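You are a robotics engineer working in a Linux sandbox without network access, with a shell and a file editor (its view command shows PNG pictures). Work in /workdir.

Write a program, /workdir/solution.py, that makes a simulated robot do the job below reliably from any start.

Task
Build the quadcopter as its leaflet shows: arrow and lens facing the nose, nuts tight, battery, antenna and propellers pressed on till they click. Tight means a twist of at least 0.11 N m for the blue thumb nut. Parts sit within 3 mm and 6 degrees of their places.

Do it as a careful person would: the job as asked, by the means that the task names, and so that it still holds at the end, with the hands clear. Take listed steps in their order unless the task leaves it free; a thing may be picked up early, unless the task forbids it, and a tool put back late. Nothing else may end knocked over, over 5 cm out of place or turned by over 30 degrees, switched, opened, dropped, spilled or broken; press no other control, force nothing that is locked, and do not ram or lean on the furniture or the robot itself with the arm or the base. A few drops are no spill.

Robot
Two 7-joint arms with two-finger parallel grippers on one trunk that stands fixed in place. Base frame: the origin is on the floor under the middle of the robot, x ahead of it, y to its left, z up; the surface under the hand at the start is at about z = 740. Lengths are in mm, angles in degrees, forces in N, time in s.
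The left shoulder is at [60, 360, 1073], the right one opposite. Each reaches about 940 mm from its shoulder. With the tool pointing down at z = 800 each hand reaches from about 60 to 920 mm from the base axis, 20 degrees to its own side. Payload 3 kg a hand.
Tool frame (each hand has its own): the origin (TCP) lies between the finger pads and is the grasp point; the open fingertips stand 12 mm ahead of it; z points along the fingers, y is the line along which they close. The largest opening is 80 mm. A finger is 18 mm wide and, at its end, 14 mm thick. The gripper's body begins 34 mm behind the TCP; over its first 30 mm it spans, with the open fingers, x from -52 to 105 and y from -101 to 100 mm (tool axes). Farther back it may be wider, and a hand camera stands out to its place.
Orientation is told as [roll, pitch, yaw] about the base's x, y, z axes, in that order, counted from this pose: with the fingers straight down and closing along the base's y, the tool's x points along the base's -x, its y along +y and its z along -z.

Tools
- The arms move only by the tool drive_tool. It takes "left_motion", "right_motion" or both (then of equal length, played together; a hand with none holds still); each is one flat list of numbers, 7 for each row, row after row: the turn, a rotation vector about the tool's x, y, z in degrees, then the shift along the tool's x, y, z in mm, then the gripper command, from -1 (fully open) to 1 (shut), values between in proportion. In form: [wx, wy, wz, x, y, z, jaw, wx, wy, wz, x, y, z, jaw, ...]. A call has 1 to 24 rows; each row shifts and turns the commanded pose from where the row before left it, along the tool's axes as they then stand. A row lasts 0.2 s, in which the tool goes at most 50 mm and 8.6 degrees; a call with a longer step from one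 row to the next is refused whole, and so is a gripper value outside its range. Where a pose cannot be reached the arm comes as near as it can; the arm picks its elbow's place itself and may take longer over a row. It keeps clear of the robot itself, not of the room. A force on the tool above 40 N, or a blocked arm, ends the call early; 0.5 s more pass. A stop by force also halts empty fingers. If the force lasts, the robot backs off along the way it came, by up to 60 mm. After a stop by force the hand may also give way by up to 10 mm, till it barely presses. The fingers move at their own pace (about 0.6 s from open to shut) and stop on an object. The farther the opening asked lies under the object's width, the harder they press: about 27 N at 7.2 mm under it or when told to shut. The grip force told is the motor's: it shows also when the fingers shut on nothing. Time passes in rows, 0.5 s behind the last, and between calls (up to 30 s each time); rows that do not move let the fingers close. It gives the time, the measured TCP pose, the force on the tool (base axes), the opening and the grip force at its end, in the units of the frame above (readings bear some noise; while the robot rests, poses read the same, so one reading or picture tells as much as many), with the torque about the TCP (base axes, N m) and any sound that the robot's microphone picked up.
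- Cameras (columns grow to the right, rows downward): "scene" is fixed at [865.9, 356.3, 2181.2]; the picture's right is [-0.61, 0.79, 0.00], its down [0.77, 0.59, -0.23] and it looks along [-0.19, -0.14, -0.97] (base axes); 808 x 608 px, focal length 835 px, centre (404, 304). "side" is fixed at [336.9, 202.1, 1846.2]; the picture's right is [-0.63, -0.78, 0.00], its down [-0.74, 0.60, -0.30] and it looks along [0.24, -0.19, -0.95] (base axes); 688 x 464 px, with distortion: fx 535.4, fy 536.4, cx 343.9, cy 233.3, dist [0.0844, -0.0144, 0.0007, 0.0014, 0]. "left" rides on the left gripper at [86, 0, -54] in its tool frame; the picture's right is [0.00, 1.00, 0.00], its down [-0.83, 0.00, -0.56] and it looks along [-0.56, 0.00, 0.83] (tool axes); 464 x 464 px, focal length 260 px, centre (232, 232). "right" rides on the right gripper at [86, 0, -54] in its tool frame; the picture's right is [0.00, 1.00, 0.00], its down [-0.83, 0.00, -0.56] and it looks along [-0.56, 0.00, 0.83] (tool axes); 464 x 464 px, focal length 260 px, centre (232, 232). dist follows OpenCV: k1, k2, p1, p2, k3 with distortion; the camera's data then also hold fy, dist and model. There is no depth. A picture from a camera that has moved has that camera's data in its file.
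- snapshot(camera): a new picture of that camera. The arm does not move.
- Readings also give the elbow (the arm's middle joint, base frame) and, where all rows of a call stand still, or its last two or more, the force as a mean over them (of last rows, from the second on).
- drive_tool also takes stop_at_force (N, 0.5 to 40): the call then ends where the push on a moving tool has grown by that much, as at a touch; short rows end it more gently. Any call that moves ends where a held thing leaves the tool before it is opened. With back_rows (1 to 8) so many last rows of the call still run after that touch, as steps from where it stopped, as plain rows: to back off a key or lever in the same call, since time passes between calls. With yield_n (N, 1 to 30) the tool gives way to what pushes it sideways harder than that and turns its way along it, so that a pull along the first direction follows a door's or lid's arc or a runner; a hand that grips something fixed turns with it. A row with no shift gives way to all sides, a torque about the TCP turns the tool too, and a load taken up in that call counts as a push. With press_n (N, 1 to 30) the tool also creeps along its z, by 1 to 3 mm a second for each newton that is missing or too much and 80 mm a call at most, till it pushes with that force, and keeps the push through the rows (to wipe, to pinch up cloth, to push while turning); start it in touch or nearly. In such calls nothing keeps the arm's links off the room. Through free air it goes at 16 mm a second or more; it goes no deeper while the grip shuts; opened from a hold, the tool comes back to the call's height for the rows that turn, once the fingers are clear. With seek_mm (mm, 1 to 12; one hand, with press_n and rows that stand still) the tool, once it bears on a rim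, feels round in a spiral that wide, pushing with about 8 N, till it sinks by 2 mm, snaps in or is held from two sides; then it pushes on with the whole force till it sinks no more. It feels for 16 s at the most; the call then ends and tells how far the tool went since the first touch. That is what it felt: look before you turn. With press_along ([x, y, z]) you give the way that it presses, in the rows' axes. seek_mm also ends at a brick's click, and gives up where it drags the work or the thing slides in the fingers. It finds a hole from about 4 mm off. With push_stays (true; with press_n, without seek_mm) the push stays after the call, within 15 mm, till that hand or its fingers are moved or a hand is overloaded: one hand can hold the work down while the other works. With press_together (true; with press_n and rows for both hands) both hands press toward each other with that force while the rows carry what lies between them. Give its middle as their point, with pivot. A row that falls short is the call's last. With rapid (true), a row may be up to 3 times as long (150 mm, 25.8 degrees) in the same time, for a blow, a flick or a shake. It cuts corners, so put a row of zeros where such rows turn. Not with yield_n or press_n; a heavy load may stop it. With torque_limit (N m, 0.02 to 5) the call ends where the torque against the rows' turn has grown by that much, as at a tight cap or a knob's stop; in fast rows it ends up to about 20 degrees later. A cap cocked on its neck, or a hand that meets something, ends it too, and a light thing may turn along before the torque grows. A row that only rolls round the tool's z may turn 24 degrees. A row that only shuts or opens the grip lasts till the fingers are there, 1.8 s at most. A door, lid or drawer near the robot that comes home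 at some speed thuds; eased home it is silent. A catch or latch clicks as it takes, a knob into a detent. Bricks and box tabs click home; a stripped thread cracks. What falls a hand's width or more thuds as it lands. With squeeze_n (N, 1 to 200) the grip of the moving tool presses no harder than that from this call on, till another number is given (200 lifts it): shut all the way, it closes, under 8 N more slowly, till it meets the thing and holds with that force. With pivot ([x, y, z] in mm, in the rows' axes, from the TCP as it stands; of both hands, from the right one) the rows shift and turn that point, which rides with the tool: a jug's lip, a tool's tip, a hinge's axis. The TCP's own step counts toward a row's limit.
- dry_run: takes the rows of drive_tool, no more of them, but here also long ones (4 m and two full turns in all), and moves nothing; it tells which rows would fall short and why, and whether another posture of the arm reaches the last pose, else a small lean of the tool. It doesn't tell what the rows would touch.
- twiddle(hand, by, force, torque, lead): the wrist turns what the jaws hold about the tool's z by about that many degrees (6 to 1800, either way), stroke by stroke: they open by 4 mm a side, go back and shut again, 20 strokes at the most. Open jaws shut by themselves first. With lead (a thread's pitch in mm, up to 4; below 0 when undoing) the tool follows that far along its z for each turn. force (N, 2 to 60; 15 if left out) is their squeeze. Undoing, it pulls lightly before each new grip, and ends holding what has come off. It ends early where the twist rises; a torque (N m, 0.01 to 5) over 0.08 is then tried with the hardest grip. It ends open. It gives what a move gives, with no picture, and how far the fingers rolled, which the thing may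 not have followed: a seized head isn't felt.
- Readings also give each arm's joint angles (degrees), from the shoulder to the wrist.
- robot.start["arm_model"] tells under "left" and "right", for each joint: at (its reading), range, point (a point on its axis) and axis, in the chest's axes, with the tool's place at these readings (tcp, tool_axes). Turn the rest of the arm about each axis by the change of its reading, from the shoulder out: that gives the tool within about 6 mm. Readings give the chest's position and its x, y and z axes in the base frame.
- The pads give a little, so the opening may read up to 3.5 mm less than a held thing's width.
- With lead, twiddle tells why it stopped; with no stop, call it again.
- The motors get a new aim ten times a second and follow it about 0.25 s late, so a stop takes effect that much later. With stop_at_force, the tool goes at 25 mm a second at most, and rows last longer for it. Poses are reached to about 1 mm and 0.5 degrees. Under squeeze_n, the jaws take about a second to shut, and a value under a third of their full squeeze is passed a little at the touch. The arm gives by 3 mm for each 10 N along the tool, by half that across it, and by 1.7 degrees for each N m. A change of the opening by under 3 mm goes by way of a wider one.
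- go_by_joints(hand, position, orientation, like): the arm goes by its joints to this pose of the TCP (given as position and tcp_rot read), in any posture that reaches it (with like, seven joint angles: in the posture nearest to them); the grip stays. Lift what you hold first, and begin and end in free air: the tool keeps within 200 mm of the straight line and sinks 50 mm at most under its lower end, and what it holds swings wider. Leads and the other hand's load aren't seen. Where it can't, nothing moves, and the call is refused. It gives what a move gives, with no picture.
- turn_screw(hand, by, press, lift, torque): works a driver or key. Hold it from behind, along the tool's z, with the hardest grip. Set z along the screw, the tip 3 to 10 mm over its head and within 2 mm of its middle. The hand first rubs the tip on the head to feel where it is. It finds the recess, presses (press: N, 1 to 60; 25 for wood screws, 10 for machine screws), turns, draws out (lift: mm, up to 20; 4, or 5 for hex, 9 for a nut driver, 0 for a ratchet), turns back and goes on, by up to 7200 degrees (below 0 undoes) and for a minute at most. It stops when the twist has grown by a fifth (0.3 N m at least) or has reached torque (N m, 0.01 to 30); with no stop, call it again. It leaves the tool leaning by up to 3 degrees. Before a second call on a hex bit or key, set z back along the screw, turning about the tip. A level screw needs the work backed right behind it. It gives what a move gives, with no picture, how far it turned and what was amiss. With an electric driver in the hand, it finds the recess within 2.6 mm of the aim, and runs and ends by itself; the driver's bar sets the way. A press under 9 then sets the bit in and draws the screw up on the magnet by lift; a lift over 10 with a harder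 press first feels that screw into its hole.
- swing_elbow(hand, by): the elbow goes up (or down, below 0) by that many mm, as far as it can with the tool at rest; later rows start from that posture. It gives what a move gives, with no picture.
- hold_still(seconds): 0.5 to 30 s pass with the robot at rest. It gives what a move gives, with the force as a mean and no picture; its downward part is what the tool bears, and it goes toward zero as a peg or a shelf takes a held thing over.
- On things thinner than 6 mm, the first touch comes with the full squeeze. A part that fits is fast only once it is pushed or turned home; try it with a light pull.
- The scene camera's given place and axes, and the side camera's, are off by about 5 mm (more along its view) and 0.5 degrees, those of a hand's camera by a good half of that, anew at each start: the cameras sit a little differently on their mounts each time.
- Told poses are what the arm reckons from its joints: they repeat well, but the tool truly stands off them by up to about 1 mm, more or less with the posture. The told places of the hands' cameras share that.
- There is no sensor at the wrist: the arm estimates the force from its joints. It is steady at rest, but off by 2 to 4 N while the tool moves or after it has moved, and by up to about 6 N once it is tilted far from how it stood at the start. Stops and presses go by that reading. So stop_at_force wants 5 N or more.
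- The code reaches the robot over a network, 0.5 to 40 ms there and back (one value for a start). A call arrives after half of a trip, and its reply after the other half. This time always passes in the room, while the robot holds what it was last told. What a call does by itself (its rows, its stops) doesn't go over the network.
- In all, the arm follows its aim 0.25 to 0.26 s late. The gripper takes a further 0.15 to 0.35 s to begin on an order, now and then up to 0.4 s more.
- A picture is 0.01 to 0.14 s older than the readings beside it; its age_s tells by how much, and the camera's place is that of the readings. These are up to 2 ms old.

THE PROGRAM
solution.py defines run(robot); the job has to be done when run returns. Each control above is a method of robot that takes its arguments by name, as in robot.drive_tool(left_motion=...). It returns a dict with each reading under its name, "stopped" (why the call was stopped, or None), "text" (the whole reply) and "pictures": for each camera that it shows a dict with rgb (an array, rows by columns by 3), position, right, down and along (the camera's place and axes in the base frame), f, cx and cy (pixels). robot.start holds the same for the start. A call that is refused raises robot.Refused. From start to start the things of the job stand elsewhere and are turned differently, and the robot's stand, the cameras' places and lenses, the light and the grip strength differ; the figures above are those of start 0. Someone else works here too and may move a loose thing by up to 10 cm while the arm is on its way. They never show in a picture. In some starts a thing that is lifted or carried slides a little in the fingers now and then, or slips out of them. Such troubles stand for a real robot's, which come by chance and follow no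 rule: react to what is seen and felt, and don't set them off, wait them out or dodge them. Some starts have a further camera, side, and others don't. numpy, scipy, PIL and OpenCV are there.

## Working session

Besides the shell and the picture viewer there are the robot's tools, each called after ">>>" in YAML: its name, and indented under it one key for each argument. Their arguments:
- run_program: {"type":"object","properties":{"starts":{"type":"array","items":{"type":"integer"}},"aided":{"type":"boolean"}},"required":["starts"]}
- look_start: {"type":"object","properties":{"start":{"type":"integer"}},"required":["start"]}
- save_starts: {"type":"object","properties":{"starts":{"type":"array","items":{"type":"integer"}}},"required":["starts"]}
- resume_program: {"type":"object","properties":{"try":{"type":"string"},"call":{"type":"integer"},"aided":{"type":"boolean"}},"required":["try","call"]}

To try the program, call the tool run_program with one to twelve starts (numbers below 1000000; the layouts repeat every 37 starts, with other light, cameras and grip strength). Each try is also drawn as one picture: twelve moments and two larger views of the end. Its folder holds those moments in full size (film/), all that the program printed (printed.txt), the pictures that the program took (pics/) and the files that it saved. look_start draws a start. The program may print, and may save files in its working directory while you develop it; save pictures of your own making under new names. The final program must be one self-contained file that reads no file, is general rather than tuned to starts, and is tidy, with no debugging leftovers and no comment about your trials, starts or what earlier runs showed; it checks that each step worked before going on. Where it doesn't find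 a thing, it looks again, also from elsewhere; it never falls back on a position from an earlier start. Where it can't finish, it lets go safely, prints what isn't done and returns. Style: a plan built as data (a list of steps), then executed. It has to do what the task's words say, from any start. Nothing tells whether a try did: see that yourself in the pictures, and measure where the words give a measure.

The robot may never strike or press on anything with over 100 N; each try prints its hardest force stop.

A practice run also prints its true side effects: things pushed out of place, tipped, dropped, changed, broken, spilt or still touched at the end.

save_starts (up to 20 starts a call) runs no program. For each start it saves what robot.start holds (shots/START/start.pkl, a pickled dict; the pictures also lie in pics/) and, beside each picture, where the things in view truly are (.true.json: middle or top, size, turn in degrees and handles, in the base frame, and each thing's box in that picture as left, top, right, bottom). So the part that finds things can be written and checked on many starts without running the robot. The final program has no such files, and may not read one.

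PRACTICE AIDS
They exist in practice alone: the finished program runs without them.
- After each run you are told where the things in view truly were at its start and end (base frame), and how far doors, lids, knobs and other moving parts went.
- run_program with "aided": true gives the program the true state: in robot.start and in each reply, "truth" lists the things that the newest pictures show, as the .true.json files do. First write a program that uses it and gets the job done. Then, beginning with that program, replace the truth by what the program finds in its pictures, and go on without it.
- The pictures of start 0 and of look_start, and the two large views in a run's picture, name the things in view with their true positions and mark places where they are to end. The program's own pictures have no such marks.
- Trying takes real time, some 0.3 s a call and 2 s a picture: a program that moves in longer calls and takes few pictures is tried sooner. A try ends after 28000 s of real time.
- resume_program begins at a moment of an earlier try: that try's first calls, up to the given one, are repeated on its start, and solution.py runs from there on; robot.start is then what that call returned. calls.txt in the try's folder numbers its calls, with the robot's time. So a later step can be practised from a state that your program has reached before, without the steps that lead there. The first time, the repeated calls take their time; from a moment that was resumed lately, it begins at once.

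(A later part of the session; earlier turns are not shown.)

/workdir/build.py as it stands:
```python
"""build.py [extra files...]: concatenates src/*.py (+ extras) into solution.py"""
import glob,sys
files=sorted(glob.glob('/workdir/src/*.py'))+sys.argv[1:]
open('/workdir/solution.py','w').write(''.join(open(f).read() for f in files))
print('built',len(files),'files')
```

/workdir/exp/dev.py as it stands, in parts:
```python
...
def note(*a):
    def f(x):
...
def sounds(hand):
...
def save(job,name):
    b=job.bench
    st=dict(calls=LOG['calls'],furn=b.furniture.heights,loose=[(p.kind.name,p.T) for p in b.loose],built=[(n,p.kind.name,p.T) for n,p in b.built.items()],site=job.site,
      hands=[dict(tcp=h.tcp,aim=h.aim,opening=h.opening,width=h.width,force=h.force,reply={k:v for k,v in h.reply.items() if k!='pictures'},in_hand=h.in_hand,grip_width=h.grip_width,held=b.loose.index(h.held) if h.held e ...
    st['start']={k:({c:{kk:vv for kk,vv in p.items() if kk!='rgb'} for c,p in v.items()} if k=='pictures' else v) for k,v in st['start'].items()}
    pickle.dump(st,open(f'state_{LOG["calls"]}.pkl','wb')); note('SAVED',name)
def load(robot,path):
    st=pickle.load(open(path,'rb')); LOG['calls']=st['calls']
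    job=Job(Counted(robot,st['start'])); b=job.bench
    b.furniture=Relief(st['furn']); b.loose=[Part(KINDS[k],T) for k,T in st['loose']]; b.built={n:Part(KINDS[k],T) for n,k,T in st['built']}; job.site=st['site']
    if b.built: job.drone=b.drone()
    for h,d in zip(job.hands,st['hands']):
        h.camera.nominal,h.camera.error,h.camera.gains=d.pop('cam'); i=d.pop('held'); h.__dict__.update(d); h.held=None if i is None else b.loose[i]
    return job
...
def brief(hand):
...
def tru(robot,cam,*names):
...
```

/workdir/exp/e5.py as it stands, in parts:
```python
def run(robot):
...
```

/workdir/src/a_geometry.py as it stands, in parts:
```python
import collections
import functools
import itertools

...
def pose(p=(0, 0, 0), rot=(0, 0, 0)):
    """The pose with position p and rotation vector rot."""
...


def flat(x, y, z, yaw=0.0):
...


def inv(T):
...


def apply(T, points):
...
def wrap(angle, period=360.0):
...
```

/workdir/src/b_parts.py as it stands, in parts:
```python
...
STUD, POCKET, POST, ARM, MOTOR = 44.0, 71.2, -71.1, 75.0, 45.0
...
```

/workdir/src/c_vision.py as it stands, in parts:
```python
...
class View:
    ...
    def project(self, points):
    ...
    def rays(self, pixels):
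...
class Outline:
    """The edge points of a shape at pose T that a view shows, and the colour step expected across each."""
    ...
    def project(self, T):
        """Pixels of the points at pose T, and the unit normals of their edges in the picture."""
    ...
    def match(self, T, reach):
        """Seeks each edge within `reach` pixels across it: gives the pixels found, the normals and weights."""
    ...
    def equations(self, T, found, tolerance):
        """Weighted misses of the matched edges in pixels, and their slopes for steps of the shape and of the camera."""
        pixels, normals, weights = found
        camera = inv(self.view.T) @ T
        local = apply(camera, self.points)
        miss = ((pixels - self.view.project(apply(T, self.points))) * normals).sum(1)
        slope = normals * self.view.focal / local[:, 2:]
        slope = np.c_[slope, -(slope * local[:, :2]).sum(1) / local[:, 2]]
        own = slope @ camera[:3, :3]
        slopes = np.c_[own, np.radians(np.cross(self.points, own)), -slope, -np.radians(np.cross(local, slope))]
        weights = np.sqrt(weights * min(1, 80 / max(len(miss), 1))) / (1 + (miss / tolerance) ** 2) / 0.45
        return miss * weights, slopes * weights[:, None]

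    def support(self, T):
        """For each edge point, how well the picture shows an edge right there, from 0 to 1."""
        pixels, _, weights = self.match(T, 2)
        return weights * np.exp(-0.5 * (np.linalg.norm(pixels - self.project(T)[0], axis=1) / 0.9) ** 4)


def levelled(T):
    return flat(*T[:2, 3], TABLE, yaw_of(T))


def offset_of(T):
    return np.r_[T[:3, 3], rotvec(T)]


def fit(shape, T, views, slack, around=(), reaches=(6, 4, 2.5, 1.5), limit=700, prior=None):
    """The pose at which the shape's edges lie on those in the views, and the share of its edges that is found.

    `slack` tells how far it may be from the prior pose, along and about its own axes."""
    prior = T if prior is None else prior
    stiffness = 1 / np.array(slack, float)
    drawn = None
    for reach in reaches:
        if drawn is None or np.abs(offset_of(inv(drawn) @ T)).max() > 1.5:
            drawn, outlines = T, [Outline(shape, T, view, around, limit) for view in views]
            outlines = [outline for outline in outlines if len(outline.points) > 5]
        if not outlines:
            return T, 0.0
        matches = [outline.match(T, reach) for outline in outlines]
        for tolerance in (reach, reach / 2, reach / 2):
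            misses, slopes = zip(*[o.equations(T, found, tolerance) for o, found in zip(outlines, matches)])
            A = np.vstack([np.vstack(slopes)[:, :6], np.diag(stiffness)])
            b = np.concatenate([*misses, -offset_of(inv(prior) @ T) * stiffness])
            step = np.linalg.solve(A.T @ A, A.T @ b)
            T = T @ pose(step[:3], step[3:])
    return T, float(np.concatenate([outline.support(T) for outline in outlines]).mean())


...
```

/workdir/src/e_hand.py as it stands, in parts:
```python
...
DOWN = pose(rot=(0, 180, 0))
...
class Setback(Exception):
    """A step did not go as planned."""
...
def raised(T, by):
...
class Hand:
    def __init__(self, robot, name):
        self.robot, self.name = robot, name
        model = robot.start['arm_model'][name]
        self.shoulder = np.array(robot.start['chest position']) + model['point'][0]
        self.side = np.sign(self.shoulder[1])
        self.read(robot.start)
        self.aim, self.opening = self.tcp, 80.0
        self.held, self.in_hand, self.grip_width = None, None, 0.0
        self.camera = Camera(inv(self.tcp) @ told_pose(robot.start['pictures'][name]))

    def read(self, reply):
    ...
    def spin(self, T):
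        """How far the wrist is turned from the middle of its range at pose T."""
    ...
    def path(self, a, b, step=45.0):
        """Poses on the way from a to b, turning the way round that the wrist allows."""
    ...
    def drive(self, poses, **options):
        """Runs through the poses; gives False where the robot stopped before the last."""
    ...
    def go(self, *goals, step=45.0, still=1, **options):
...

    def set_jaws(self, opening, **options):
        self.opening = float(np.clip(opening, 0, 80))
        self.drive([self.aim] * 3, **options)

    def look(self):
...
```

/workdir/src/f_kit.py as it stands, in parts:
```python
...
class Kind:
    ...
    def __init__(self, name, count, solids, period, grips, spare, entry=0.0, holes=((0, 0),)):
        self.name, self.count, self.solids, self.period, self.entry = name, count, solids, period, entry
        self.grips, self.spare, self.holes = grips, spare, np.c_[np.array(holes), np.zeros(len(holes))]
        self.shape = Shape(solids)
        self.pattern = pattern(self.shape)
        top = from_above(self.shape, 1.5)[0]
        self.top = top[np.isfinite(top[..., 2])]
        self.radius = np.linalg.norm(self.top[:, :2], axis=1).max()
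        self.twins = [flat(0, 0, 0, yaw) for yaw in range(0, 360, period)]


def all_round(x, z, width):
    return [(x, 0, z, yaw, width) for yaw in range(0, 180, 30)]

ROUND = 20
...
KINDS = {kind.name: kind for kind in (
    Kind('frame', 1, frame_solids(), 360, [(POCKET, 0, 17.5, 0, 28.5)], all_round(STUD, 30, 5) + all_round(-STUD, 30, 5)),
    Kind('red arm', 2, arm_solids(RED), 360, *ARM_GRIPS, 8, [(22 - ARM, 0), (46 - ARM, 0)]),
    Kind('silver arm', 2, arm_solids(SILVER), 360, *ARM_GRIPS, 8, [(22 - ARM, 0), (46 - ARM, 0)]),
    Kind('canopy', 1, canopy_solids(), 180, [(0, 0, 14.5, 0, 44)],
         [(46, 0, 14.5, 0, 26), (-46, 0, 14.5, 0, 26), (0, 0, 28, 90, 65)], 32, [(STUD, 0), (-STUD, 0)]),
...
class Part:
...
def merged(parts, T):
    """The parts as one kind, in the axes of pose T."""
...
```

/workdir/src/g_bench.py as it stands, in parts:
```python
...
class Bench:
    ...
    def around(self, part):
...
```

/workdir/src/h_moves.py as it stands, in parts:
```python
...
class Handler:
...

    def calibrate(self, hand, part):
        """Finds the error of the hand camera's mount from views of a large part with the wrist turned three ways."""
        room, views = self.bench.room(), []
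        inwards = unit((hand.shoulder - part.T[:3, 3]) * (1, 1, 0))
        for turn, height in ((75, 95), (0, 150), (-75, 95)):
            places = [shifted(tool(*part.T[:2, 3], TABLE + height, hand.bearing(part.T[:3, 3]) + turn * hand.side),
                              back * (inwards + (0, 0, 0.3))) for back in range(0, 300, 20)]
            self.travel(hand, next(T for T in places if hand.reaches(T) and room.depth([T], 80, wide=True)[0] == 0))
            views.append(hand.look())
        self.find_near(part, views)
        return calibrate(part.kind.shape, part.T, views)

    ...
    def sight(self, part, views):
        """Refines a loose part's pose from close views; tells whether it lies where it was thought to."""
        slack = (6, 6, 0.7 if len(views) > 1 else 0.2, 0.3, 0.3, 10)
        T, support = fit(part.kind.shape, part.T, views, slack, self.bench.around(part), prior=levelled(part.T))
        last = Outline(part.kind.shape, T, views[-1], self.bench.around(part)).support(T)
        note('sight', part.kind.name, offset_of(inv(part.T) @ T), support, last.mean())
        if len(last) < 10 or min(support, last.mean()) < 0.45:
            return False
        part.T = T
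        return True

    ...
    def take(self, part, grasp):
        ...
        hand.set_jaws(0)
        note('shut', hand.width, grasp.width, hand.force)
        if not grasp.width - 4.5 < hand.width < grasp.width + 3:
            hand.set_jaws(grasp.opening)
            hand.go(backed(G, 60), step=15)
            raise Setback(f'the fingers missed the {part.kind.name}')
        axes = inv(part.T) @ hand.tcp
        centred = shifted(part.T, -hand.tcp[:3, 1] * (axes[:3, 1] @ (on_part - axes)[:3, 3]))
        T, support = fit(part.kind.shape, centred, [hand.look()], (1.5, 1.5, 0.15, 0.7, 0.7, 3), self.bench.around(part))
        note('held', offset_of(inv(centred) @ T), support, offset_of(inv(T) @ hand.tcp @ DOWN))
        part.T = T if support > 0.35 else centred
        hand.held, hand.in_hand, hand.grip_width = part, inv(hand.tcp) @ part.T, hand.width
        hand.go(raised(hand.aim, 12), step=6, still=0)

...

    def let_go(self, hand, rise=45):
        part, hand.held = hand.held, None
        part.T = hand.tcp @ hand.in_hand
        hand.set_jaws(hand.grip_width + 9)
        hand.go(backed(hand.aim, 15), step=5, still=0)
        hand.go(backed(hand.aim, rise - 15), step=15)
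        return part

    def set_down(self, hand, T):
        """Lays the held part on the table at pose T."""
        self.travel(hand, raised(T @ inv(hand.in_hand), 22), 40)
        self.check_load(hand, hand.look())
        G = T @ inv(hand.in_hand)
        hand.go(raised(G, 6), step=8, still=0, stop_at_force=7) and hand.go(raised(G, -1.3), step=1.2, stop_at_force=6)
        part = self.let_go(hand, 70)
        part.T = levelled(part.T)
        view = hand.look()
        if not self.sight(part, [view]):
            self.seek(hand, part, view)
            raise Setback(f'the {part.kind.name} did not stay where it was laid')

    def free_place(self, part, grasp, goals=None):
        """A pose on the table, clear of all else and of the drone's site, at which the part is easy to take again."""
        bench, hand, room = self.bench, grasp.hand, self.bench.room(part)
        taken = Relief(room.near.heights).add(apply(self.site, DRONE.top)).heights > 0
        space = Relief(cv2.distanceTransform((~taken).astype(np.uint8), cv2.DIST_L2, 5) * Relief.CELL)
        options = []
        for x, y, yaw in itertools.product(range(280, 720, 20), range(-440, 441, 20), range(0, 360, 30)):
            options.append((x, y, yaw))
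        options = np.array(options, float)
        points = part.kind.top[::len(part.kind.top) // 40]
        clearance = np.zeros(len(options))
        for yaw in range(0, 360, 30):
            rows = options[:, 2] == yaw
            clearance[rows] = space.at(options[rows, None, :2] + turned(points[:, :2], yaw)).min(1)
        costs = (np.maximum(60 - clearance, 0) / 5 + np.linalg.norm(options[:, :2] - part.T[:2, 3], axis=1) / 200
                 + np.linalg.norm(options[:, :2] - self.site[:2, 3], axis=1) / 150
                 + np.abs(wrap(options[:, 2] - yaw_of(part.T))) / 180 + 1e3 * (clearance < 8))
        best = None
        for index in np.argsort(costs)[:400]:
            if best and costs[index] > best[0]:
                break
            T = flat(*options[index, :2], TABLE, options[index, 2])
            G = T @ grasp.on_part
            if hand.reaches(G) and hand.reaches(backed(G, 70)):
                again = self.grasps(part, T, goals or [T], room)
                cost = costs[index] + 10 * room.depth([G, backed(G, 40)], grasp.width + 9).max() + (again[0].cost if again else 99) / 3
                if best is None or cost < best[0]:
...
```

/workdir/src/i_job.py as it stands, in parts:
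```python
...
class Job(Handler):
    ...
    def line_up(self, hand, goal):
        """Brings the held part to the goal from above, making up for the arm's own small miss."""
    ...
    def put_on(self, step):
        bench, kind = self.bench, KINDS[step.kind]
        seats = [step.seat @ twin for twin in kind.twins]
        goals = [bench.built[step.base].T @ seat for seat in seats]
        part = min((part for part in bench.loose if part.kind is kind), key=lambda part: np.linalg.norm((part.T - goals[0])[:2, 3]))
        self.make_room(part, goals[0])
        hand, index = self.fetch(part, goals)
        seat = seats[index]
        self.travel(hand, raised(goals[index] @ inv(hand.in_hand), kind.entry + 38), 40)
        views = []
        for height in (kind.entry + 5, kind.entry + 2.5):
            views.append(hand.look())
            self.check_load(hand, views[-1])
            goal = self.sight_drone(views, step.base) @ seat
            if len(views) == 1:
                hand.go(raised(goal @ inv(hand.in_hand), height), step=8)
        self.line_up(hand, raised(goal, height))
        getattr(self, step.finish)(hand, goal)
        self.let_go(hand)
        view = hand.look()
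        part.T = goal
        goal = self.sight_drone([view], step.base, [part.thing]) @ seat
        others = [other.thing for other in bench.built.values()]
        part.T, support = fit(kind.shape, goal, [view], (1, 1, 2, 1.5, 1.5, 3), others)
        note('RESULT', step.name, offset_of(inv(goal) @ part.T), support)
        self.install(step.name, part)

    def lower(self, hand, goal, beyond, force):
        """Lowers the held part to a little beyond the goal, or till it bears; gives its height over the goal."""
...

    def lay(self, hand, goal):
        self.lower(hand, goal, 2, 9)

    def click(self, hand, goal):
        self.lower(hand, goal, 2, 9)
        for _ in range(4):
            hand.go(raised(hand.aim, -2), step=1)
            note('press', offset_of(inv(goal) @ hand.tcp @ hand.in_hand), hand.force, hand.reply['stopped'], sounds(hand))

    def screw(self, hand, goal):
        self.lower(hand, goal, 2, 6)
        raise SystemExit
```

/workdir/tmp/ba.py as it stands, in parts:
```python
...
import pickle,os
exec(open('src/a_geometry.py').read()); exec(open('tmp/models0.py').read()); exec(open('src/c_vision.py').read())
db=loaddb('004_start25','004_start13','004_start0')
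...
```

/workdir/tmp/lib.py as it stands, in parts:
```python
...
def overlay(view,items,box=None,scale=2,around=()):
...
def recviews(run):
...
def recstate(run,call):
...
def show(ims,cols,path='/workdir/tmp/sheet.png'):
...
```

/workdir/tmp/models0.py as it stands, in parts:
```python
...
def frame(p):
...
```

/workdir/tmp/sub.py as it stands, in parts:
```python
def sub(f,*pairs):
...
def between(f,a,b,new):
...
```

>>> resume_program:
  try: "018_start0"
  call: 454
  aided: true

```text
start 0: the program crashed; ended at 591 s after 3 calls; force stops 0; side effects: none; picture: runs/020_start0/film.png
truly, at the start (base frame, mm): carbon frame middle [550.0, 80.0, 766.0], turned -85.0 degrees; red motor arm middle [882.0, 426.0, 760.0], turned -61.0 degrees; silver motor arm middle [611.0, 459.0, 760.0], turned -99.0 degrees; red motor arm middle [519.0, 437.0, 760.0], turned -63.0 degrees; silver motor arm middle [664.0, 279.0, 760.0], turned -180.0 degrees; green power board middle [562.0, 209.0, 748.0], turned 96.0 degrees; blue flight controller middle [753.0, 209.0, 744.0], turned -144.0 degrees; white camera middle [782.0, -195.0, 754.0], turned -84.0 degrees; green canopy middle [767.0, 361.0, 750.0], turned 92.0 degrees; orange propeller middle [561.0, -33.0, 745.0], turned 114.0 degrees; green propeller middle [681.0, -193.0, 745.0], turned 96.0 degrees; orange propeller middle [405.0, -227.0, 745.0], turned -2.0 degrees; green propeller middle [511.0, -305.0, 745.0], turned -115.0 degrees; blue thumb nut middle [817.0, -276.0, 746.0], turned 93.0 degrees; blue thumb nut middle [571.0, -169.0, 746.0], turned -147.0 degrees; yellow banded battery middle [668.0, -71.0, 753.0], turned 40.0 degrees
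truly, at the end (base frame, mm): carbon frame middle [369.0, 66.0, 766.0], turned -73.0 degrees; red motor arm middle [437.0, 34.0, 761.0], turned -25.0 degrees; silver motor arm middle [404.0, 133.0, 761.0], turned 65.0 degrees; red motor arm middle [304.0, 100.0, 761.0], turned 154.0 degrees; silver motor arm middle [335.0, 1.0, 761.0], turned -119.0 degrees; green power board middle [371.0, 67.0, 763.0], turned -72.0 degrees; white camera middle [296.0, 43.0, 760.0], turned -73.0 degrees; green canopy middle [370.0, 66.0, 772.0], turned -72.0 degrees; orange propeller middle [561.0, -33.0, 745.0], turned 114.0 degrees; green propeller middle [681.0, -193.0, 745.0], turned 96.0 degrees; orange propeller middle [405.0, -227.0, 745.0], turned -2.0 degrees; green propeller middle [511.0, -305.0, 745.0], turned -115.0 degrees; blue thumb nut middle [817.0, -276.0, 746.0], turned 93.0 degrees; blue thumb nut middle [329.0, 53.0, 780.0], turned -158.0 degrees; yellow banded battery middle [668.0, -71.0, 753.0], turned 40.0 degrees; red tipped antenna middle [431.0, -76.0, 769.0], turned -100.0 degrees
Traceback (most recent call last):
  File "solution.py", line 1490, in run
    hand.set_jaws(25); hand.drive([raised(hand.aim,3)]); to(a+(25 if z>-2 else 9),z); hand.set_jaws(0); sweep(f'z{z}',z,10 if z>-2 else 6,5 if z>-2 else 3,a+(25 if z>-2 else 9))
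                                                         ~~^^^^^^^^^^^^^^^^^^^^^^^^^
  File "solution.py", line 1486, in to
    hand.drive([at(s+(a-s)*(i+1)/n,0.5) for i in range(n)]+[at(a,z)]*2)
    ~~~~~~~~~~^^^^^^^^^^^^^^^^^^^^^^^^^^^^^^^^^^^^^^^^^^^^^^^^^^^^^^^^^
  File "solution.py", line 727, in drive
    self.read(self.robot.drive_tool(**{self.name + '_motion': self.rows(batch)}, **options))
              ~~~~~~~~~~~~~~~~~~~~~^^^^^^^^^^^^^^^^^^^^^^^^^^^^^^^^^^^^^^^^^^^^^^^^^^^^^^^^
  File "solution.py", line 1442, in call
    r=getattr(s.r,n)(**k); LOG['calls']+=1; LOG['t']=r.get('time',LOG['t']); return r
Refused: row 1 steps farther than a row can; nothing moved
```

```bash
cd /workdir && cut -c1-630 runs/020_start0/log.txt
```

```text
[454 0s] free sector -81.68
```

```bash
cd /workdir && sed -i 's/hand.drive(\[at(s+(a-s)\*(i+1)\/n,0.5) for i in range(n)\]/hand.drive([at(s+(a-s)*i\/n,0.5) for i in range(n+1)]/' exp/e6.py && python build.py exp/dev.py exp/e6.py
```

```text
built 11 files
```

>>> resume_program:
  try: "018_start0"
  call: 454
  aided: true

```text
start 0: the program ran to its end; ended at 653 s after 74 calls; force stops 0; side effects: qd nut1 is still touched; picture: runs/021_start0/film.png
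truly, at the start (base frame, mm): carbon frame middle [550.0, 80.0, 766.0], turned -85.0 degrees; red motor arm middle [882.0, 426.0, 760.0], turned -61.0 degrees; silver motor arm middle [611.0, 459.0, 760.0], turned -99.0 degrees; red motor arm middle [519.0, 437.0, 760.0], turned -63.0 degrees; silver motor arm middle [664.0, 279.0, 760.0], turned -180.0 degrees; green power board middle [562.0, 209.0, 748.0], turned 96.0 degrees; blue flight controller middle [753.0, 209.0, 744.0], turned -144.0 degrees; white camera middle [782.0, -195.0, 754.0], turned -84.0 degrees; green canopy middle [767.0, 361.0, 750.0], turned 92.0 degrees; orange propeller middle [561.0, -33.0, 745.0], turned 114.0 degrees; green propeller middle [681.0, -193.0, 745.0], turned 96.0 degrees; orange propeller middle [405.0, -227.0, 745.0], turned -2.0 degrees; green propeller middle [511.0, -305.0, 745.0], turned -115.0 degrees; blue thumb nut middle [817.0, -276.0, 746.0], turned 93.0 degrees; blue thumb nut middle [571.0, -169.0, 746.0], turned -147.0 degrees; yellow banded battery middle [668.0, -71.0, 753.0], turned 40.0 degrees
truly, at the end (base frame, mm): carbon frame middle [368.0, 66.0, 766.0], turned -72.0 degrees; red motor arm middle [436.0, 33.0, 760.0], turned -27.0 degrees; silver motor arm middle [403.0, 133.0, 760.0], turned 63.0 degrees; red motor arm middle [303.0, 99.0, 761.0], turned 155.0 degrees; silver motor arm middle [336.0, 1.0, 761.0], turned -117.0 degrees; green power board middle [370.0, 66.0, 763.0], turned -72.0 degrees; white camera middle [296.0, 42.0, 760.0], turned -72.0 degrees; green canopy middle [369.0, 66.0, 772.0], turned -72.0 degrees; orange propeller middle [561.0, -33.0, 745.0], turned 114.0 degrees; green propeller middle [681.0, -193.0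, 745.0], turned 96.0 degrees; orange propeller middle [405.0, -227.0, 745.0], turned -2.0 degrees; green propeller middle [511.0, -305.0, 745.0], turned -115.0 degrees; blue thumb nut middle [817.0, -276.0, 746.0], turned 93.0 degrees; blue thumb nut middle [328.0, 53.0, 780.0], turned 162.0 degrees; yellow banded battery middle [668.0, -71.0, 753.0], turned 40.0 degrees; red tipped antenna middle [431.0, -76.0, 769.0], turned -100.0 degrees
```

```bash
cd /workdir && cut -c1-630 runs/021_start0/log.txt
```

```text
[454 0s] free sector -81.68
[469 602s] z-1.3 [0.26 0.23 0.19 0.32 0.29 0.23 0.05 0.08 0.14 0.06] 0.18 17.80 27.00 [-0.3 0.8 -2.3] [ -0.15 -0.29 17.58 -0.09 -0.24 155.08] [([368.0, 66.0, 766.0], -73.0), ([370.0, 67.0, 772.0], -73.0), ([328.0, 54.0, 780.0], -169.0)] []
[484 614s] z-1.3 [0.08 0.14 0.23 0.11 0.14 0.27 0.17 0.18 0.1 0.07] 0.15 17.80 26.60 [-0.6 3.6 -1.9] [ -0.48 0.25 17.98 -0.39 -0.32 154.98] [([368.0, 66.0, 766.0], -73.0), ([369.0, 66.0, 772.0], -73.0), ([328.0, 53.0, 780.0], -177.0)] []
[495 624s] z-3 [0.11 0.21 0.08 0.13 0.14 0.24] 0.15 17.80 27.40 [-1.8 0.2 3. ] [ 0.06 0.27 17.18 -0.19 -0.67 170.98] [([368.0, 66.0, 766.0], -73.0), ([370.0, 66.0, 772.0], -73.0), ([328.0, 53.0, 780.0], 180.0)] []
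[506 633s] z-3 [0.11 0.03 0.15 0.11 0.21 0.19] 0.13 17.80 26.90 [-2.9 -0.9 3.2] [ -0.41 0.44 17.08 -0.31 -0.36 171.08] [([368.0, 66.0, 766.0], -73.0), ([369.0, 66.0, 772.0], -73.0), ([328.0, 53.0, 780.0], 177.0)] []
[517 643s] z-5.5 [0.18 0.18 0.05 0.18 0.09 0.04] 0.12 17.40 26.60 [ 0.1 -1.1 8.3] [ -0.74 0.14 17.18 -0.01 -0.38 171.38] [([367.0, 66.0, 766.0], -72.0), ([369.0, 67.0, 772.0], -72.0), ([327.0, 53.0, 780.0], 168.0)] []
[528 653s] z-5.5 [0.16 0.15 0.2 0.13 0.27 0.19] 0.18 17.80 26.90 [ 0.5 -4.2 7.8] [ -0.88 0.62 16.99 -0.02 -0.53 171.08] [([368.0, 66.0, 766.0], -72.0), ([369.0, 66.0, 772.0], -72.0), ([328.0, 53.0, 780.0], 162.0)] []
```

```bash
cd /workdir && cat > exp/e6.py <<'E'
def run(robot):
    job=load(robot,'/workdir/runs/018_start0/state_454.pkl')
    hand=job.hands[1]; robot=hand.robot; frame=job.bench.built['frame'].T; goal=frame@flat(STUD,0,34.9,-3); nut=hand.held
    base=hand.aim.copy(); s0=hand.spin(base)
    def at(spin,z=0): return raised(base@flat(0,0,0,s0-spin),z)
    def tr(): return [(t[1],t[2]) for t in tru(robot,'right','nut','frame','canopy') if t[1][0]<500]
    def to(a,z):
        s=hand.spin(hand.aim); n=int(abs(a-s)/20)+1
        hand.drive([at(s+(a-s)*i/n,0.5) for i in range(n+1)]+[at(a,z)]*2)
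    def say(w): note(w,hand.width,hand.force,hand.reply['right_wrist_torque'],offset_of(inv(goal)@hand.tcp@DOWN),hand.reply['stopped'])
    a=hand.spin(goal@DOWN); a=min((wrap(a),wrap(a+180)),key=abs); note('free sector',a)
    for lim in (0.4,0.3,0.25,0.2,0.16):
        hand.set_jaws(25); to(a+60,-0.5); hand.set_jaws(0)
        hand.drive([at(a+60-6*i,-0.5) for i in range(1,16)],torque_limit=lim); say(f'lim{lim}'); note(tr())
        hand.aim=hand.tcp
    hand.set_jaws(22); to(a,1.0); hand.set_jaws(0); say('grip')
    for z in range(1,9):
        hand.drive([at(a,1-1.5*z)]*2); say(f'push {1.5*z}')
        if hand.force[2]>30: break
E
python build.py exp/dev.py exp/e6.py
```

```text
built 11 files
```

>>> resume_program:
  try: "018_start0"
  call: 454
  aided: true

```text
start 0: the program ran to its end; ended at 639 s after 36 calls; force stops 0; side effects: qd nut1 is still touched; picture: runs/022_start0/film.png
truly, at the start (base frame, mm): carbon frame middle [550.0, 80.0, 766.0], turned -85.0 degrees; red motor arm middle [882.0, 426.0, 760.0], turned -61.0 degrees; silver motor arm middle [611.0, 459.0, 760.0], turned -99.0 degrees; red motor arm middle [519.0, 437.0, 760.0], turned -63.0 degrees; silver motor arm middle [664.0, 279.0, 760.0], turned -180.0 degrees; green power board middle [562.0, 209.0, 748.0], turned 96.0 degrees; blue flight controller middle [753.0, 209.0, 744.0], turned -144.0 degrees; white camera middle [782.0, -195.0, 754.0], turned -84.0 degrees; green canopy middle [767.0, 361.0, 750.0], turned 92.0 degrees; orange propeller middle [561.0, -33.0, 745.0], turned 114.0 degrees; green propeller middle [681.0, -193.0, 745.0], turned 96.0 degrees; orange propeller middle [405.0, -227.0, 745.0], turned -2.0 degrees; green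 propeller middle [511.0, -305.0, 745.0], turned -115.0 degrees; blue thumb nut middle [817.0, -276.0, 746.0], turned 93.0 degrees; blue thumb nut middle [571.0, -169.0, 746.0], turned -147.0 degrees; yellow banded battery middle [668.0, -71.0, 753.0], turned 40.0 degrees
truly, at the end (base frame, mm): carbon frame middle [369.0, 64.0, 766.0], turned -77.0 degrees; red motor arm middle [434.0, 25.0, 760.0], turned -31.0 degrees; silver motor arm middle [409.0, 127.0, 760.0], turned 59.0 degrees; red motor arm middle [307.0, 102.0, 760.0], turned 150.0 degrees; silver motor arm middle [332.0, 2.0, 760.0], turned -122.0 degrees; green power board middle [371.0, 64.0, 763.0], turned -77.0 degrees; white camera middle [295.0, 46.0, 759.0], turned -77.0 degrees; green canopy middle [370.0, 64.0, 772.0], turned -77.0 degrees; orange propeller middle [561.0, -33.0, 745.0], turned 114.0 degrees; green propeller middle [681.0, -193.0, 745.0], turned 96.0 degrees; orange propeller middle [405.0, -227.0, 745.0], turned -2.0 degrees; green propeller middle [511.0, -305.0, 745.0], turned -115.0 degrees; blue thumb nut middle [817.0, -276.0, 746.0], turned 93.0 degrees; blue thumb nut middle [328.0, 54.0, 780.0], turned 178.0 degrees; yellow banded battery middle [668.0, -71.0, 753.0], turned 40.0 degrees; red tipped antenna middle [431.0, -76.0, 769.0], turned -100.0 degrees
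```

```bash
cd /workdir && cut -c1-260 runs/022_start0/log.txt
```

```text
[454 0s] free sector -84.68
[458 599s] lim0.4 17.40 [-3.1 0.7 0.4] [-0.14, -0.2, 0.07] [ 0.06 -0.36 18.07 0. -0.49 150.08] None
[459 599s] [([368.0, 66.0, 766.0], -73.0), ([369.0, 66.0, 772.0], -73.0), ([328.0, 54.0, 780.0], -172.0)]
[463 608s] lim0.3 17.80 [-1.5 1.3 -0.1] [-0.26, -0.19, 0.15] [ 0.11 0.46 18.78 -0.13 -0.45 149.88] None
[464 608s] [([371.0, 62.0, 766.0], -77.0), ([372.0, 62.0, 772.0], -76.0), ([330.0, 53.0, 780.0], 179.0)]
[468 616s] lim0.25 17.80 [-2.5 1.4 -0.6] [-0.26, -0.14, 0.15] [ 0.15 -0.08 19.27 0.63 0.68 -140.42] stopped in row 4 (right hand): the torque grew by the amount asked; the commanded pose is now the measured one
[469 616s] [([368.0, 63.0, 766.0], -77.0), ([370.0, 63.0, 772.0], -77.0), ([328.0, 53.0, 780.0], 179.0)]
[473 622s] lim0.2 17.80 [-1.6 -0.5 -2.1] [-0.1, -0.16, -0.11] [ 0. -0.56 18.67 0.13 0.5 -146.42] stopped in row 5 (right hand): the torque grew by the amount asked; the commanded pose is now the measured one
[474 622s] [([368.0, 63.0, 766.0], -77.0), ([370.0, 63.0, 772.0], -77.0), ([327.0, 53.0, 780.0], 176.0)]
[478 628s] lim0.16 17.80 [-1.1 0.2 0. ] [-0.16, -0.14, 0.03] [ -0.17 0.23 18.68 0.5 0.69 -124.52] stopped in row 3 (right hand): the torque grew by the amount asked; the commanded pose is now the measured one
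[479 628s] [([369.0, 63.0, 766.0], -76.0), ([370.0, 63.0, 772.0], -76.0), ([328.0, 53.0, 780.0], 178.0)]
[482 632s] grip 17.40 [-2.7 1. 0.2] [-0.28, -0.19, -0.09] [ 0.75 0.15 19.97 -0.34 -0.59 179.98] None
[483 633s] push 1.5 17.40 [-5.1 -1.5 3.7] [-0.22, -0.15, -0.04] [ 0.72 0.05 19.87 -0.5 -0.59 179.98] None
[484 634s] push 3.0 17.40 [-3.7 -1.3 6.7] [-0.28, -0.18, 0.03] [ 0.69 -0.04 19.87 -0.34 -0.59 179.98] None
[485 635s] push 4.5 17.40 [-3.9 -2. 8.9] [-0.26, -0.13, 0.08] [ 0.66 -0.14 19.87 -0.34 -0.59 179.88] None
[486 636s] push 6.0 17.40 [-5.7 -4.2 15.1] [-0.25, -0.14, 0.15] [ 0.53 -0.2 19.57 -0.18 -0.43 179.88] None
[487 637s] push 7.5 17.40 [-4.7 -4.8 16. ] [-0.09, -0.24, 0.2] [ 0.21 -0.2 18.17 -0.18 -0.43 179.98] None
[488 638s] push 9.0 17.40 [-3.8 -5.5 16.4] [-0.06, 0.01, 0.19] [ -0.35 -0.65 17.18 -0.18 -0.43 179.98] None
[489 638s] push 10.5 17.40 [-3.1 -4.9 20.2] [-0.14, 0.11, 0.22] [ -0.38 -0.74 17.08 -0.03 -0.43 179.98] None
[490 639s] push 12.0 17.40 [-2.4 -5.2 20.7] [-0.08, 0.08, 0.18] [ -0.41 -0.84 16.98 -0.03 -0.43 179.98] None
```

```bash
cd /workdir
python - <<'E'
import sys; sys.path.insert(0,'tmp')
from sub import *
sub('src/a_geometry.py',"import collections\n","import collections\nimport copy\n")
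sub('src/c_vision.py',"weights * min(1, 80 / max(len(miss), 1)))","weights * min(1 / 8, 80 / max(len(miss), 1)))")
sub('src/c_vision.py',"""        return weights * np.exp(-0.5 * (np.linalg.norm(pixels - self.project(T)[0], axis=1) / 0.9) ** 4)
""","""        return weights * np.exp(-0.5 * (np.linalg.norm(pixels - self.project(T)[0], axis=1) / 0.9) ** 4)

    def learn(self, T):
        \"\"\"Keeps only the edges that the view shows, and moves their points to where it shows them.\"\"\"
        keep = self.support(T) > 0.5
        distances = np.linalg.norm(apply(T, self.points) - self.view.eye, axis=1, keepdims=True)
        self.points = apply(inv(T), self.view.eye + self.view.rays(self.match(T, 2)[0]) * distances)[keep]
        self.step, self.sides, self.tangents = self.step[keep], self.sides[keep], self.tangents[keep]
        return self

    def in_view(self, view):
        other = copy.copy(self)
        other.view = view
        return other
""")
between('src/c_vision.py',"def fit(shape","def calibrate(",'''def align(outlines, T, prior, slack, reach):
    """Moves pose T so that the outlines come to lie on the edges that are found within reach of them."""
    stiffness = 1 / np.array(slack, float)
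    matches = [outline.match(T, reach) for outline in outlines]
    for tolerance in (reach, reach / 2, reach / 2):
        misses, slopes = zip(*[outline.equations(T, found, tolerance) for outline, found in zip(outlines, matches)])
        A = np.vstack([np.vstack(slopes)[:, :6], np.diag(stiffness)])
        b = np.concatenate([*misses, -offset_of(inv(prior) @ T) * stiffness])
        step = np.linalg.solve(A.T @ A, A.T @ b)
        T = T @ pose(step[:3], step[3:])
    return T


def fit(shape, T, views, slack, around=(), reaches=(6, 4, 2.5, 1.5), limit=700, prior=None):
    """The pose at which the shape's edges lie on those in the views, and the share of its edges that is found.

    `slack` tells how far it may be from the prior pose, along and about its own axes."""
    prior = T if prior is None else prior
    drawn = None
    for reach in reaches:
        if drawn is None or np.abs(offset_of(inv(drawn) @ T)).max() > 1.5:
            drawn, outlines = T, [Outline(shape, T, view, around, limit) for view in views]
            outlines = [outline for outline in outlines if len(outline.points) > 5]
        if not outlines:
            return T, 0.0
        T = align(outlines, T, prior, slack, reach)
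    return T, float(np.concatenate([outline.support(T) for outline in outlines]).mean())


''')
sub('src/f_kit.py',"""for yaw in range(0, 360, period)]
""","""for yaw in range(0, 360, period)]

    def fit(self, T, views, slack, *more, **options):
        return fit(self.shape, T, views, (*slack[:5], 0.01 if self.period == ROUND else slack[5]), *more, **options)
""")
sub('src/e_hand.py',"self.held, self.in_hand, self.grip_width = None, None, 0.0","self.held, self.in_hand, self.grip_width, self.grip_outline = None, None, 0.0, None")
sub('src/h_moves.py',"slack = (6, 6, 0.7 if len(views) > 1 else 0.2, 0.3, 0.3, 10)\n        T, support = fit(part.kind.shape, part.T, views, slack, self.bench.around(part), prior=levelled(part.T))",
 "T, support = part.kind.fit(part.T, views, (6, 6, 0.45, 0.15, 0.15, 10), self.bench.around(part), prior=levelled(part.T))")
between('src/h_moves.py',"        T, support = fit(part.kind.shape, centred","    def let_go(",'''        view = hand.look()
        T, support = part.kind.fit(centred, [view], (1, 1, 0.2, 0.7 if on_part[2, 1] ** 2 < 1e-3 else 5, 0.2, 3), self.bench.around(part))
        note('held', offset_of(inv(centred) @ T), support, offset_of(inv(T) @ hand.tcp @ DOWN))
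        part.T = T if support > 0.35 else centred
        hand.held, hand.in_hand, hand.grip_width = part, inv(hand.tcp) @ part.T, hand.width
        hand.grip_outline = Outline(part.kind.shape, part.T, view, self.bench.around(part)).learn(part.T)
        hand.go(raised(hand.aim, 12), step=6, still=0)

    def check_load(self, hand, view):
        """Follows the held part's pose in the fingers by the edges that it showed when taken, and hides it in the view."""
        part = hand.held
        if hand.width < hand.grip_width - 4:
            raise Setback(f'the {part.kind.name} slipped out')
        expected, outline = hand.tcp @ hand.in_hand, hand.grip_outline.in_view(view)
        if len(outline.points) > 15:
            options = []
            for x, z, pitch in ((0, 0, 0), (0, 3, 0), (0, 7, 0), (3, 0, 0), (-3, 0, 0), (0, 0, 5), (0, 0, -5), (0, 2, 12), (0, 2, -12)):
                T = hand.tcp @ pose((x, 0, z), (0, pitch, 0)) @ hand.in_hand
                for reach in (2, 1.5) if not options else (7, 4, 2.5, 1.5):
                    T = align([outline], T, expected, (2, 0.5, 3, 1, 4, 0.01 if part.kind.period == ROUND else 2), reach)
                options.append((outline.support(T).mean() - 0.04 * bool(options), T))
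            support, T = max(options, key=lambda option: option[0])
            shift = np.linalg.norm(outline.project(T)[0] - outline.project(expected)[0], axis=1).mean()
            note('load', offset_of(inv(expected) @ T), support, shift, len(outline.points))
            if support > 0.4 and shift > 0.45:
                note('SLID', offset_of(inv(hand.tcp) @ T @ inv(hand.in_hand)))
                hand.in_hand = inv(hand.tcp) @ T
        part.T = hand.tcp @ hand.in_hand
        view.hidden.append(part.thing)

''')
sub('src/i_job.py',"part.T, support = fit(kind.shape, goal, [view],","part.T, support = kind.fit(goal, [view],")
between('src/i_job.py',"    def lay(self",None,'''    def lay(self, hand, goal):
        if self.lower(hand, goal, 2, 9) > 2:
            self.feel(hand, goal, 8)

    def feel(self, hand, goal, force):
        hand.drive([hand.aim] * 3, press_n=force, seek_mm=2.5)
        note('seek', offset_of(inv(goal) @ hand.tcp @ hand.in_hand), hand.force, brief(hand))
        hand.aim = hand.tcp

    def click(self, hand, goal):
        if self.lower(hand, goal, 2, 9) > 4:
            self.feel(hand, goal, 8)
        for _ in range(6):
            hand.go(raised(hand.aim, -1.2), step=1)
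            note('press', offset_of(inv(goal) @ hand.tcp @ hand.in_hand), hand.force, hand.reply['stopped'], sounds(hand))
            if 'click' in hand.reply['text']:
                break

    def screw(self, hand, goal):
        self.lower(hand, goal, 2, 6)
        hand.aim = hand.tcp
        left = 2160
        while True:
            stroke = min(left, hand.spin(hand.aim) + 140)
            hand.roll(stroke)
            left -= stroke
            if left < 1:
                return
            hand.set_jaws(27)
            hand.roll(hand.spin(hand.aim) - 140)
            hand.go(hand.aim @ pose((0, 0, stroke / 450)), still=0)
            hand.set_jaws(0)
            note('stroke', left, offset_of(inv(goal) @ hand.tcp @ DOWN), hand.force, hand.width)
''')
sub('src/e_hand.py',"    def set_jaws(",'''    def roll(self, angle, step=22.0, **options):
        """Turns the tool about its own z."""
        turns = np.linspace(0, angle, int(abs(angle) / step) + 2)[1:]
        return self.drive([self.aim @ flat(0, 0, 0, turn) for turn in turns], **options)

    def set_jaws(''')
sub('src/i_job.py',"        self.line_up(hand, raised(goal, height))\n","        self.line_up(hand, raised(goal @ pose(CFG.get('miss', {}).get(step.name, (0, 0, 0))), height))\n")
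sub('exp/dev.py',"LOG={","CFG=json.load(open('/workdir/exp/cfg.json'))\nLOG={","grip_width=h.grip_width,","grip_width=h.grip_width,outline=h.held and {k:v for k,v in h.grip_outline.__dict__.items() if k!='view'},",
 "i=d.pop('held');","i=d.pop('held'); o=d.pop('outline',None); h.grip_outline=Outline.__new__(Outline); h.grip_outline.__dict__.update(o or {});")
E
echo '{"state":"014_start0/state_224.pkl","miss":{"camera":[0.9,0.5,0]}}' > exp/cfg.json
python build.py exp/dev.py exp/e5.py
```

```text
built 11 files
```

>>> resume_program:
  try: "014_start0"
  call: 224
  aided: true

```text
start 0: the program ran to its end; ended at 530 s after 119 calls; force stops 0; side effects: qd nut0 is still touched; picture: runs/023_start0/film.png
truly, at the start (base frame, mm): carbon frame middle [550.0, 80.0, 766.0], turned -85.0 degrees; red motor arm middle [882.0, 426.0, 760.0], turned -61.0 degrees; silver motor arm middle [611.0, 459.0, 760.0], turned -99.0 degrees; red motor arm middle [519.0, 437.0, 760.0], turned -63.0 degrees; silver motor arm middle [664.0, 279.0, 760.0], turned -180.0 degrees; green power board middle [562.0, 209.0, 748.0], turned 96.0 degrees; blue flight controller middle [753.0, 209.0, 744.0], turned -144.0 degrees; white camera middle [782.0, -195.0, 754.0], turned -84.0 degrees; green canopy middle [767.0, 361.0, 750.0], turned 92.0 degrees; orange propeller middle [561.0, -33.0, 745.0], turned 114.0 degrees; green propeller middle [681.0, -193.0, 745.0], turned 96.0 degrees; orange propeller middle [405.0, -227.0, 745.0], turned -2.0 degrees; green propeller middle [511.0, -305.0, 745.0], turned -115.0 degrees; blue thumb nut middle [817.0, -276.0, 746.0], turned 93.0 degrees; blue thumb nut middle [571.0, -169.0, 746.0], turned -147.0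 degrees; yellow banded battery middle [668.0, -71.0, 753.0], turned 40.0 degrees
truly, at the end (base frame, mm): carbon frame middle [368.0, 67.0, 766.0], turned -70.0 degrees; red motor arm middle [438.0, 36.0, 760.0], turned -24.0 degrees; silver motor arm middle [401.0, 135.0, 760.0], turned 66.0 degrees; red motor arm middle [302.0, 98.0, 760.0], turned 156.0 degrees; silver motor arm middle [338.0, 0.0, 760.0], turned -116.0 degrees; green power board middle [369.0, 67.0, 761.0], turned -70.0 degrees; white camera middle [299.0, 42.0, 758.0], turned -71.0 degrees; green canopy middle [369.0, 67.0, 770.0], turned -70.0 degrees; orange propeller middle [561.0, -33.0, 745.0], turned 114.0 degrees; green propeller middle [681.0, -193.0, 745.0], turned 96.0 degrees; orange propeller middle [405.0, -227.0, 745.0], turned -2.0 degrees; green propeller middle [511.0, -305.0, 745.0], turned -115.0 degrees; blue thumb nut middle [410.0, 83.0, 803.0], turned 133.0 degrees; blue thumb nut middle [328.0, 53.0, 781.0], turned -116.0 degrees; yellow banded battery middle [668.0, -71.0, 753.0], turned 40.0 degrees; red tipped antenna middle [431.0, -76.0, 769.0], turned -100.0 degrees
Traceback (most recent call last):
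  File "solution.py", line 1534, in run
    job.put_on(step); break
    ~~~~~~~~~~^^^^^^
  File "solution.py", line 1419, in put_on
    goal = self.sight_drone(views, step.base) @ seat
           ~~~~~~~~~~~~~~~~^^^^^^^^^^^^^^^^^^
  File "solution.py", line 1383, in sight_drone
    raise Setback('the drone is not where it was')
<run_path>.Setback: the drone is not where it was
```

```bash
cd /workdir && cut -c1-300 runs/023_start0/log.txt
```

```text
[224 0s] fetch camera [ 786.36 -193.64] (6.48 5.04 right)
[227 335s] sight camera [-0.02 0.77 0.08 0. -0.01 1.02] 0.95 0.95
[229 336s] sight camera [ 0.07 -0.17 0.34 -0.01 -0.04 -0.07] 0.87 0.83
[231 340s] down [ 0.6 -0.09 -0.18 0. -0.15 -0.05] [-1.2 1.6 -0.5] None
[232 341s] shut 21.50 21.70 [-1.2 1.5 -0.2]
[233 341s] held [ 0.61 -0.07 0.06 -0.12 -0.04 -0.17] 0.81 [ 0.1 0.02 23.02 -0.3 0.2 -179.78]
[236 346s] load [0.01 0.01 0.07 0.11 0.15 0.14] 0.88 0.10 168
[236 346s] drone [-0.26 -1.06 -0.07 0.01 0.16 0.19] 0.82
[236 346s] base [-0.14 0.24 -0.01 -0.01 -0.06 -0.13] 0.86
[238 348s] load [0.01 0.01 0.02 0.1 0.03 0.11] 0.97 0.08 168
[238 348s] drone [-0.03 0.18 -0.25 -0.03 -0.09 -0.05] 0.80
[238 348s] base [-0.18 0.18 0.03 -0.01 -0.05 -0.09] 0.80
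[239 350s] line [-0.61 -0.21 0.35 0.15 -0.23 -0.03]
[240 352s] line [ 0.2 0.31 -0.45 -0.05 0.17 -0.03]
[241 353s] line [-0.47 0.24 0.15 -0.05 0.17 -0.03]
[242 354s] line [ 0.04 0.04 -0.05 0.05 -0.23 -0.03]
[243 358s] lower [ 0.76 0.17 0.45 0.05 -0.13 -0.03] [-5.2 0.1 5.3] None []
[247 362s] drone [-0.14 0.08 -0.07 0.09 0.05 -0.09] 0.83
[247 362s] base [-0.18 0.14 -0. -0.01 -0.02 -0.08] 0.71
[247 362s] RESULT camera [ 1.29 0.12 0.94 -0.06 -1.53 0.36] 0.98
[247 362s] SAVED camera
[247 362s] fetch canopy [766.89 361.63] (4.03 2.48 left)
[250 371s] sight canopy [ 0.15 -0.6 0.01 -0. -0.01 0.19] 0.88 0.89
[252 372s] sight canopy [ 0.02 -0.02 -0. 0.02 -0.02 0. ] 0.79 0.73
[254 375s] down [ 0.1 -0.51 0.11 -0.28 0.03 -0.21] [0. 0.1 0.5] None
[255 377s] shut 43.70 44 [-0.1 0.2 0. ]
[256 377s] held [ 0.16 -0.28 0.26 0.09 -0.14 0.01] 0.57 [-0.22 0.3 14.13 0.19 0.17 0.2 ]
[259 383s] load [ 0.07 0.02 -0.07 -0.01 -0.05 -0.01] 0.91 0.15 431
[259 383s] drone [ 0.03 0.55 0.04 0.1 -0.12 0.06] 0.72
[259 383s] base [ 0.04 0.22 0.05 -0.01 0.04 -0.21] 0.68
[261 385s] load [ 0.08 0.02 -0.07 0. -0.06 -0.01] 0.90 0.15 431
[261 385s] drone [-0.04 -0.1 0.06 -0. -0.01 -0.01] 0.71
[261 385s] base [ 0.02 0.31 0.1 -0.01 0.1 -0.15] 0.66
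[262 387s] line [ 0.29 0.06 0.45 0.29 -0.08 0.09]
[263 388s] line [-0.1 0.2 -0.05 -0.21 -0.28 -0.41]
[264 390s] line [ 0.01 0.17 -0.15 -0.41 0.22 0.09]
[265 394s] lower [-0.31 0.21 0.35 -0.31 0.22 0.09] [-1.5 0.1 1.4] stopped in row 21 (left hand): the force on the tool changed by as much as was asked; the commanded pose now lies on the row's line, as far along as the tool got []
[269 398s] drone [-0.03 0.19 0.07 0.01 0.07 0.01] 0.74
[269 398s] base [-0.03 0.28 0.05 0. 0.08 -0.14] 0.59
[269 398s] RESULT canopy [-0.36 0.27 -0.15 0.2 0.06 -0.05] 0.87
[269 398s] SAVED canopy
[269 398s] fetch nut [ 570.78 -168.14] (1.08 0.02 right)
[272 408s] sight nut [ 0.2 -0.18 -0.03 -0. 0. -0. ] 0.97 0.97
[274 409s] sight nut [ 0.32 -0. -0.22 0. -0. -0. ] 0.91 0.88
[276 412s] down [ 0.14 0.83 -0.45 0.4 0.1 -0.01] [-2.3 1.9 1.2] None
[277 414s] shut 17.80 18.30 [-2.3 1.2 1.1]
[278 414s] held [-0.12 0.82 0.08 0.18 0. -0. ] 0.66 [ 0.14 -0.9 18.78 -0.51 -0.12 100.01]
[281 418s] load [-0.01 0.06 -0.08 -0.12 -0.1 -0. ] 0.98 0.06 67
[281 418s] drone [ 0.32 -0.35 0.07 -0.18 0.07 0.16] 0.80
[281 418s] base [-0.01 0.12 -0.02 -0.01 -0.01 0.07] 0.86
[283 420s] load [-0.02 0.03 -0.08 -0.08 -0.14 0. ] 0.94 0.14 67
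[283 420s] drone [ 0.01 0.04 -0.06 -0.05 -0.04 0.05] 0.75
[283 420s] base [-0.06 0.14 -0.02 -0. -0.02 0.06] 0.84
[284 421s] line [ 0.04 0.16 0.04 0.2 -0.03 0.26]
[285 424s] lower [0. 0.53 4.23 0.09 0.05 0.26] [-4. 1.8 0.2] stopped in row 12 (right hand): the force on the tool changed by as much as was asked; the commanded pose now lies on the row's line, as far along as the tool got []
[290 433s] stroke 2021.19 [ 0.16 -0.59 22.87 0.16 -0.63 -118.53] [-2.5 1. 0.4] 17.80
[295 443s] stroke 1741.19 [ 0.36 -0.9 21.97 0.41 -0.34 -118.53] [-3.6 1.7 0.5] 17.80
[300 453s] stroke 1461.19 [ 0.16 -1.19 21.37 0.39 -0.08 -118.63] [-2.2 3.2 -0.2] 17.40
[305 464s] stroke 1181.19 [ 0.27 -0.1 20.17 0.3 -0.41 -118.63] [-2.2 0.4 -0.3] 18.10
[310 476s] stroke 901.19 [ 0.46 -1.1 20.08 0.08 -0.26 -118.73] [-2.3 0.4 -0.5] 17.80
[315 487s] stroke 621.19 [ 0.37 -0.6 20.08 0.43 -0.61 -118.63] [-1.4 1.6 1.8] 17.80
[320 497s] stroke 341.19 [ 0.37 -0.7 19.28 0.3 -0.4 -118.53] [-0.9 0. -0.6] 17.40
[325 507s] stroke 61.19 [ 0.77 -0.61 18.28 0.57 -0.39 -118.83] [-1.2 0.7 -0.3] 17.40
[330 512s] drone [ 0.45 1.23 0.03 0.28 0.06 -0.16] 0.55
[330 512s] base [-0.37 0.31 -0. -0.01 0.01 -0.32] 0.59
[330 512s] RESULT front nut [-0.1 0.46 0.36 -0.16 -0.06 -0. ] 0.58
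[330 512s] SAVED front nut
[330 512s] fetch nut [ 817.44 -274.52] (2.79 1.71 right)
[332 517s] sight nut [-0.5 -1.3 -0.02 0. 0. -0. ] 0.98 0.98
[334 518s] sight nut [-0.06 0.03 -0.07 0.01 -0. -0. ] 0.93 0.90
[336 522s] down [-0.46 -0.22 0.2 -0.1 0.01 -0.01] [-1.1 0.7 -0.3] None
[337 523s] shut 17.80 18.30 [-1.5 0.8 -0.7]
[338 523s] held [-0.02 0.35 0.05 0.12 -0.02 -0. ] 0.67 [ 0.26 0.08 18.25 -0.01 0.14 60.01]
[341 528s] load [ 0.07 0.07 -0.12 -0.2 0.04 -0. ] 0.89 0.08 67
[341 528s] drone [-0.4 -0.12 0.43 -0.04 0.03 -0.04] 0.46
[341 528s] base [-0.47 0.06 0. -0. 0. -0. ] 0.34
[343 530s] load [-0.02 -0.03 -0.05 -0.06 0.04 -0. ] 0.85 0.14 67
[343 530s] drone [ 1.93 -0.64 -0.26 -0.06 -0. 0.57] 0.32
[343 530s] SETBACK the drone is not where it was
[343 530s] Traceback (most recent call last): File "solution.py", line 1534, in run job.put_on(step); break ~~~~~~~~~~^^^^^^ File "solution.py", line 1419, in put_on goal = self.sight_drone(views, step.base) @ seat ~~~~~~~~~~~~~~~~^^^^^^^^^^^^^^^^^^ File "solution.py", line 1383, in sight_drone rais
[343 530s] SAVED error
```

```bash
cd /workdir && cat > tmp/t11.py <<'E'
exec(open('tmp/lib.py').read())
import sys
run,call=sys.argv[1],int(sys.argv[2]); V=recviews(run); st=recstate(run,call)
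parts=[Part(KINDS[k],T) for n,k,T in st['built']]; D=merged(parts,parts[0].T)
ims=[]
for c in map(int,sys.argv[3:]):
    v=V[c]
    if v.d['held']: v.hidden.append((KINDS[v.d['held'][0]].shape,v.tcp@v.d['held'][1]))
    T,s=fit(D.shape,parts[0].T,[v],(6,6,1,.25,.25,6)); print(c,offset_of(inv(parts[0].T)@T),s)
    ims.append(overlay(v,[(D.shape,T)],scale=1.5))
show(ims,2)
E
python tmp/t11.py 023 330 330 341 343 283
```

```text
330 [-0.24  0.51  0.75 -0.03 -0.03 -0.06] 0.3755575719423888
341 [-0.67  0.23  0.77  0.05 -0.01 -0.26] 0.4773507416229983
343 [-0.57  0.82  0.76  0.1  -0.03  0.03] 0.5044533988848813
283 [-0.04  0.05  1.23 -0.02  0.05 -0.01] 0.5648843465111766
```

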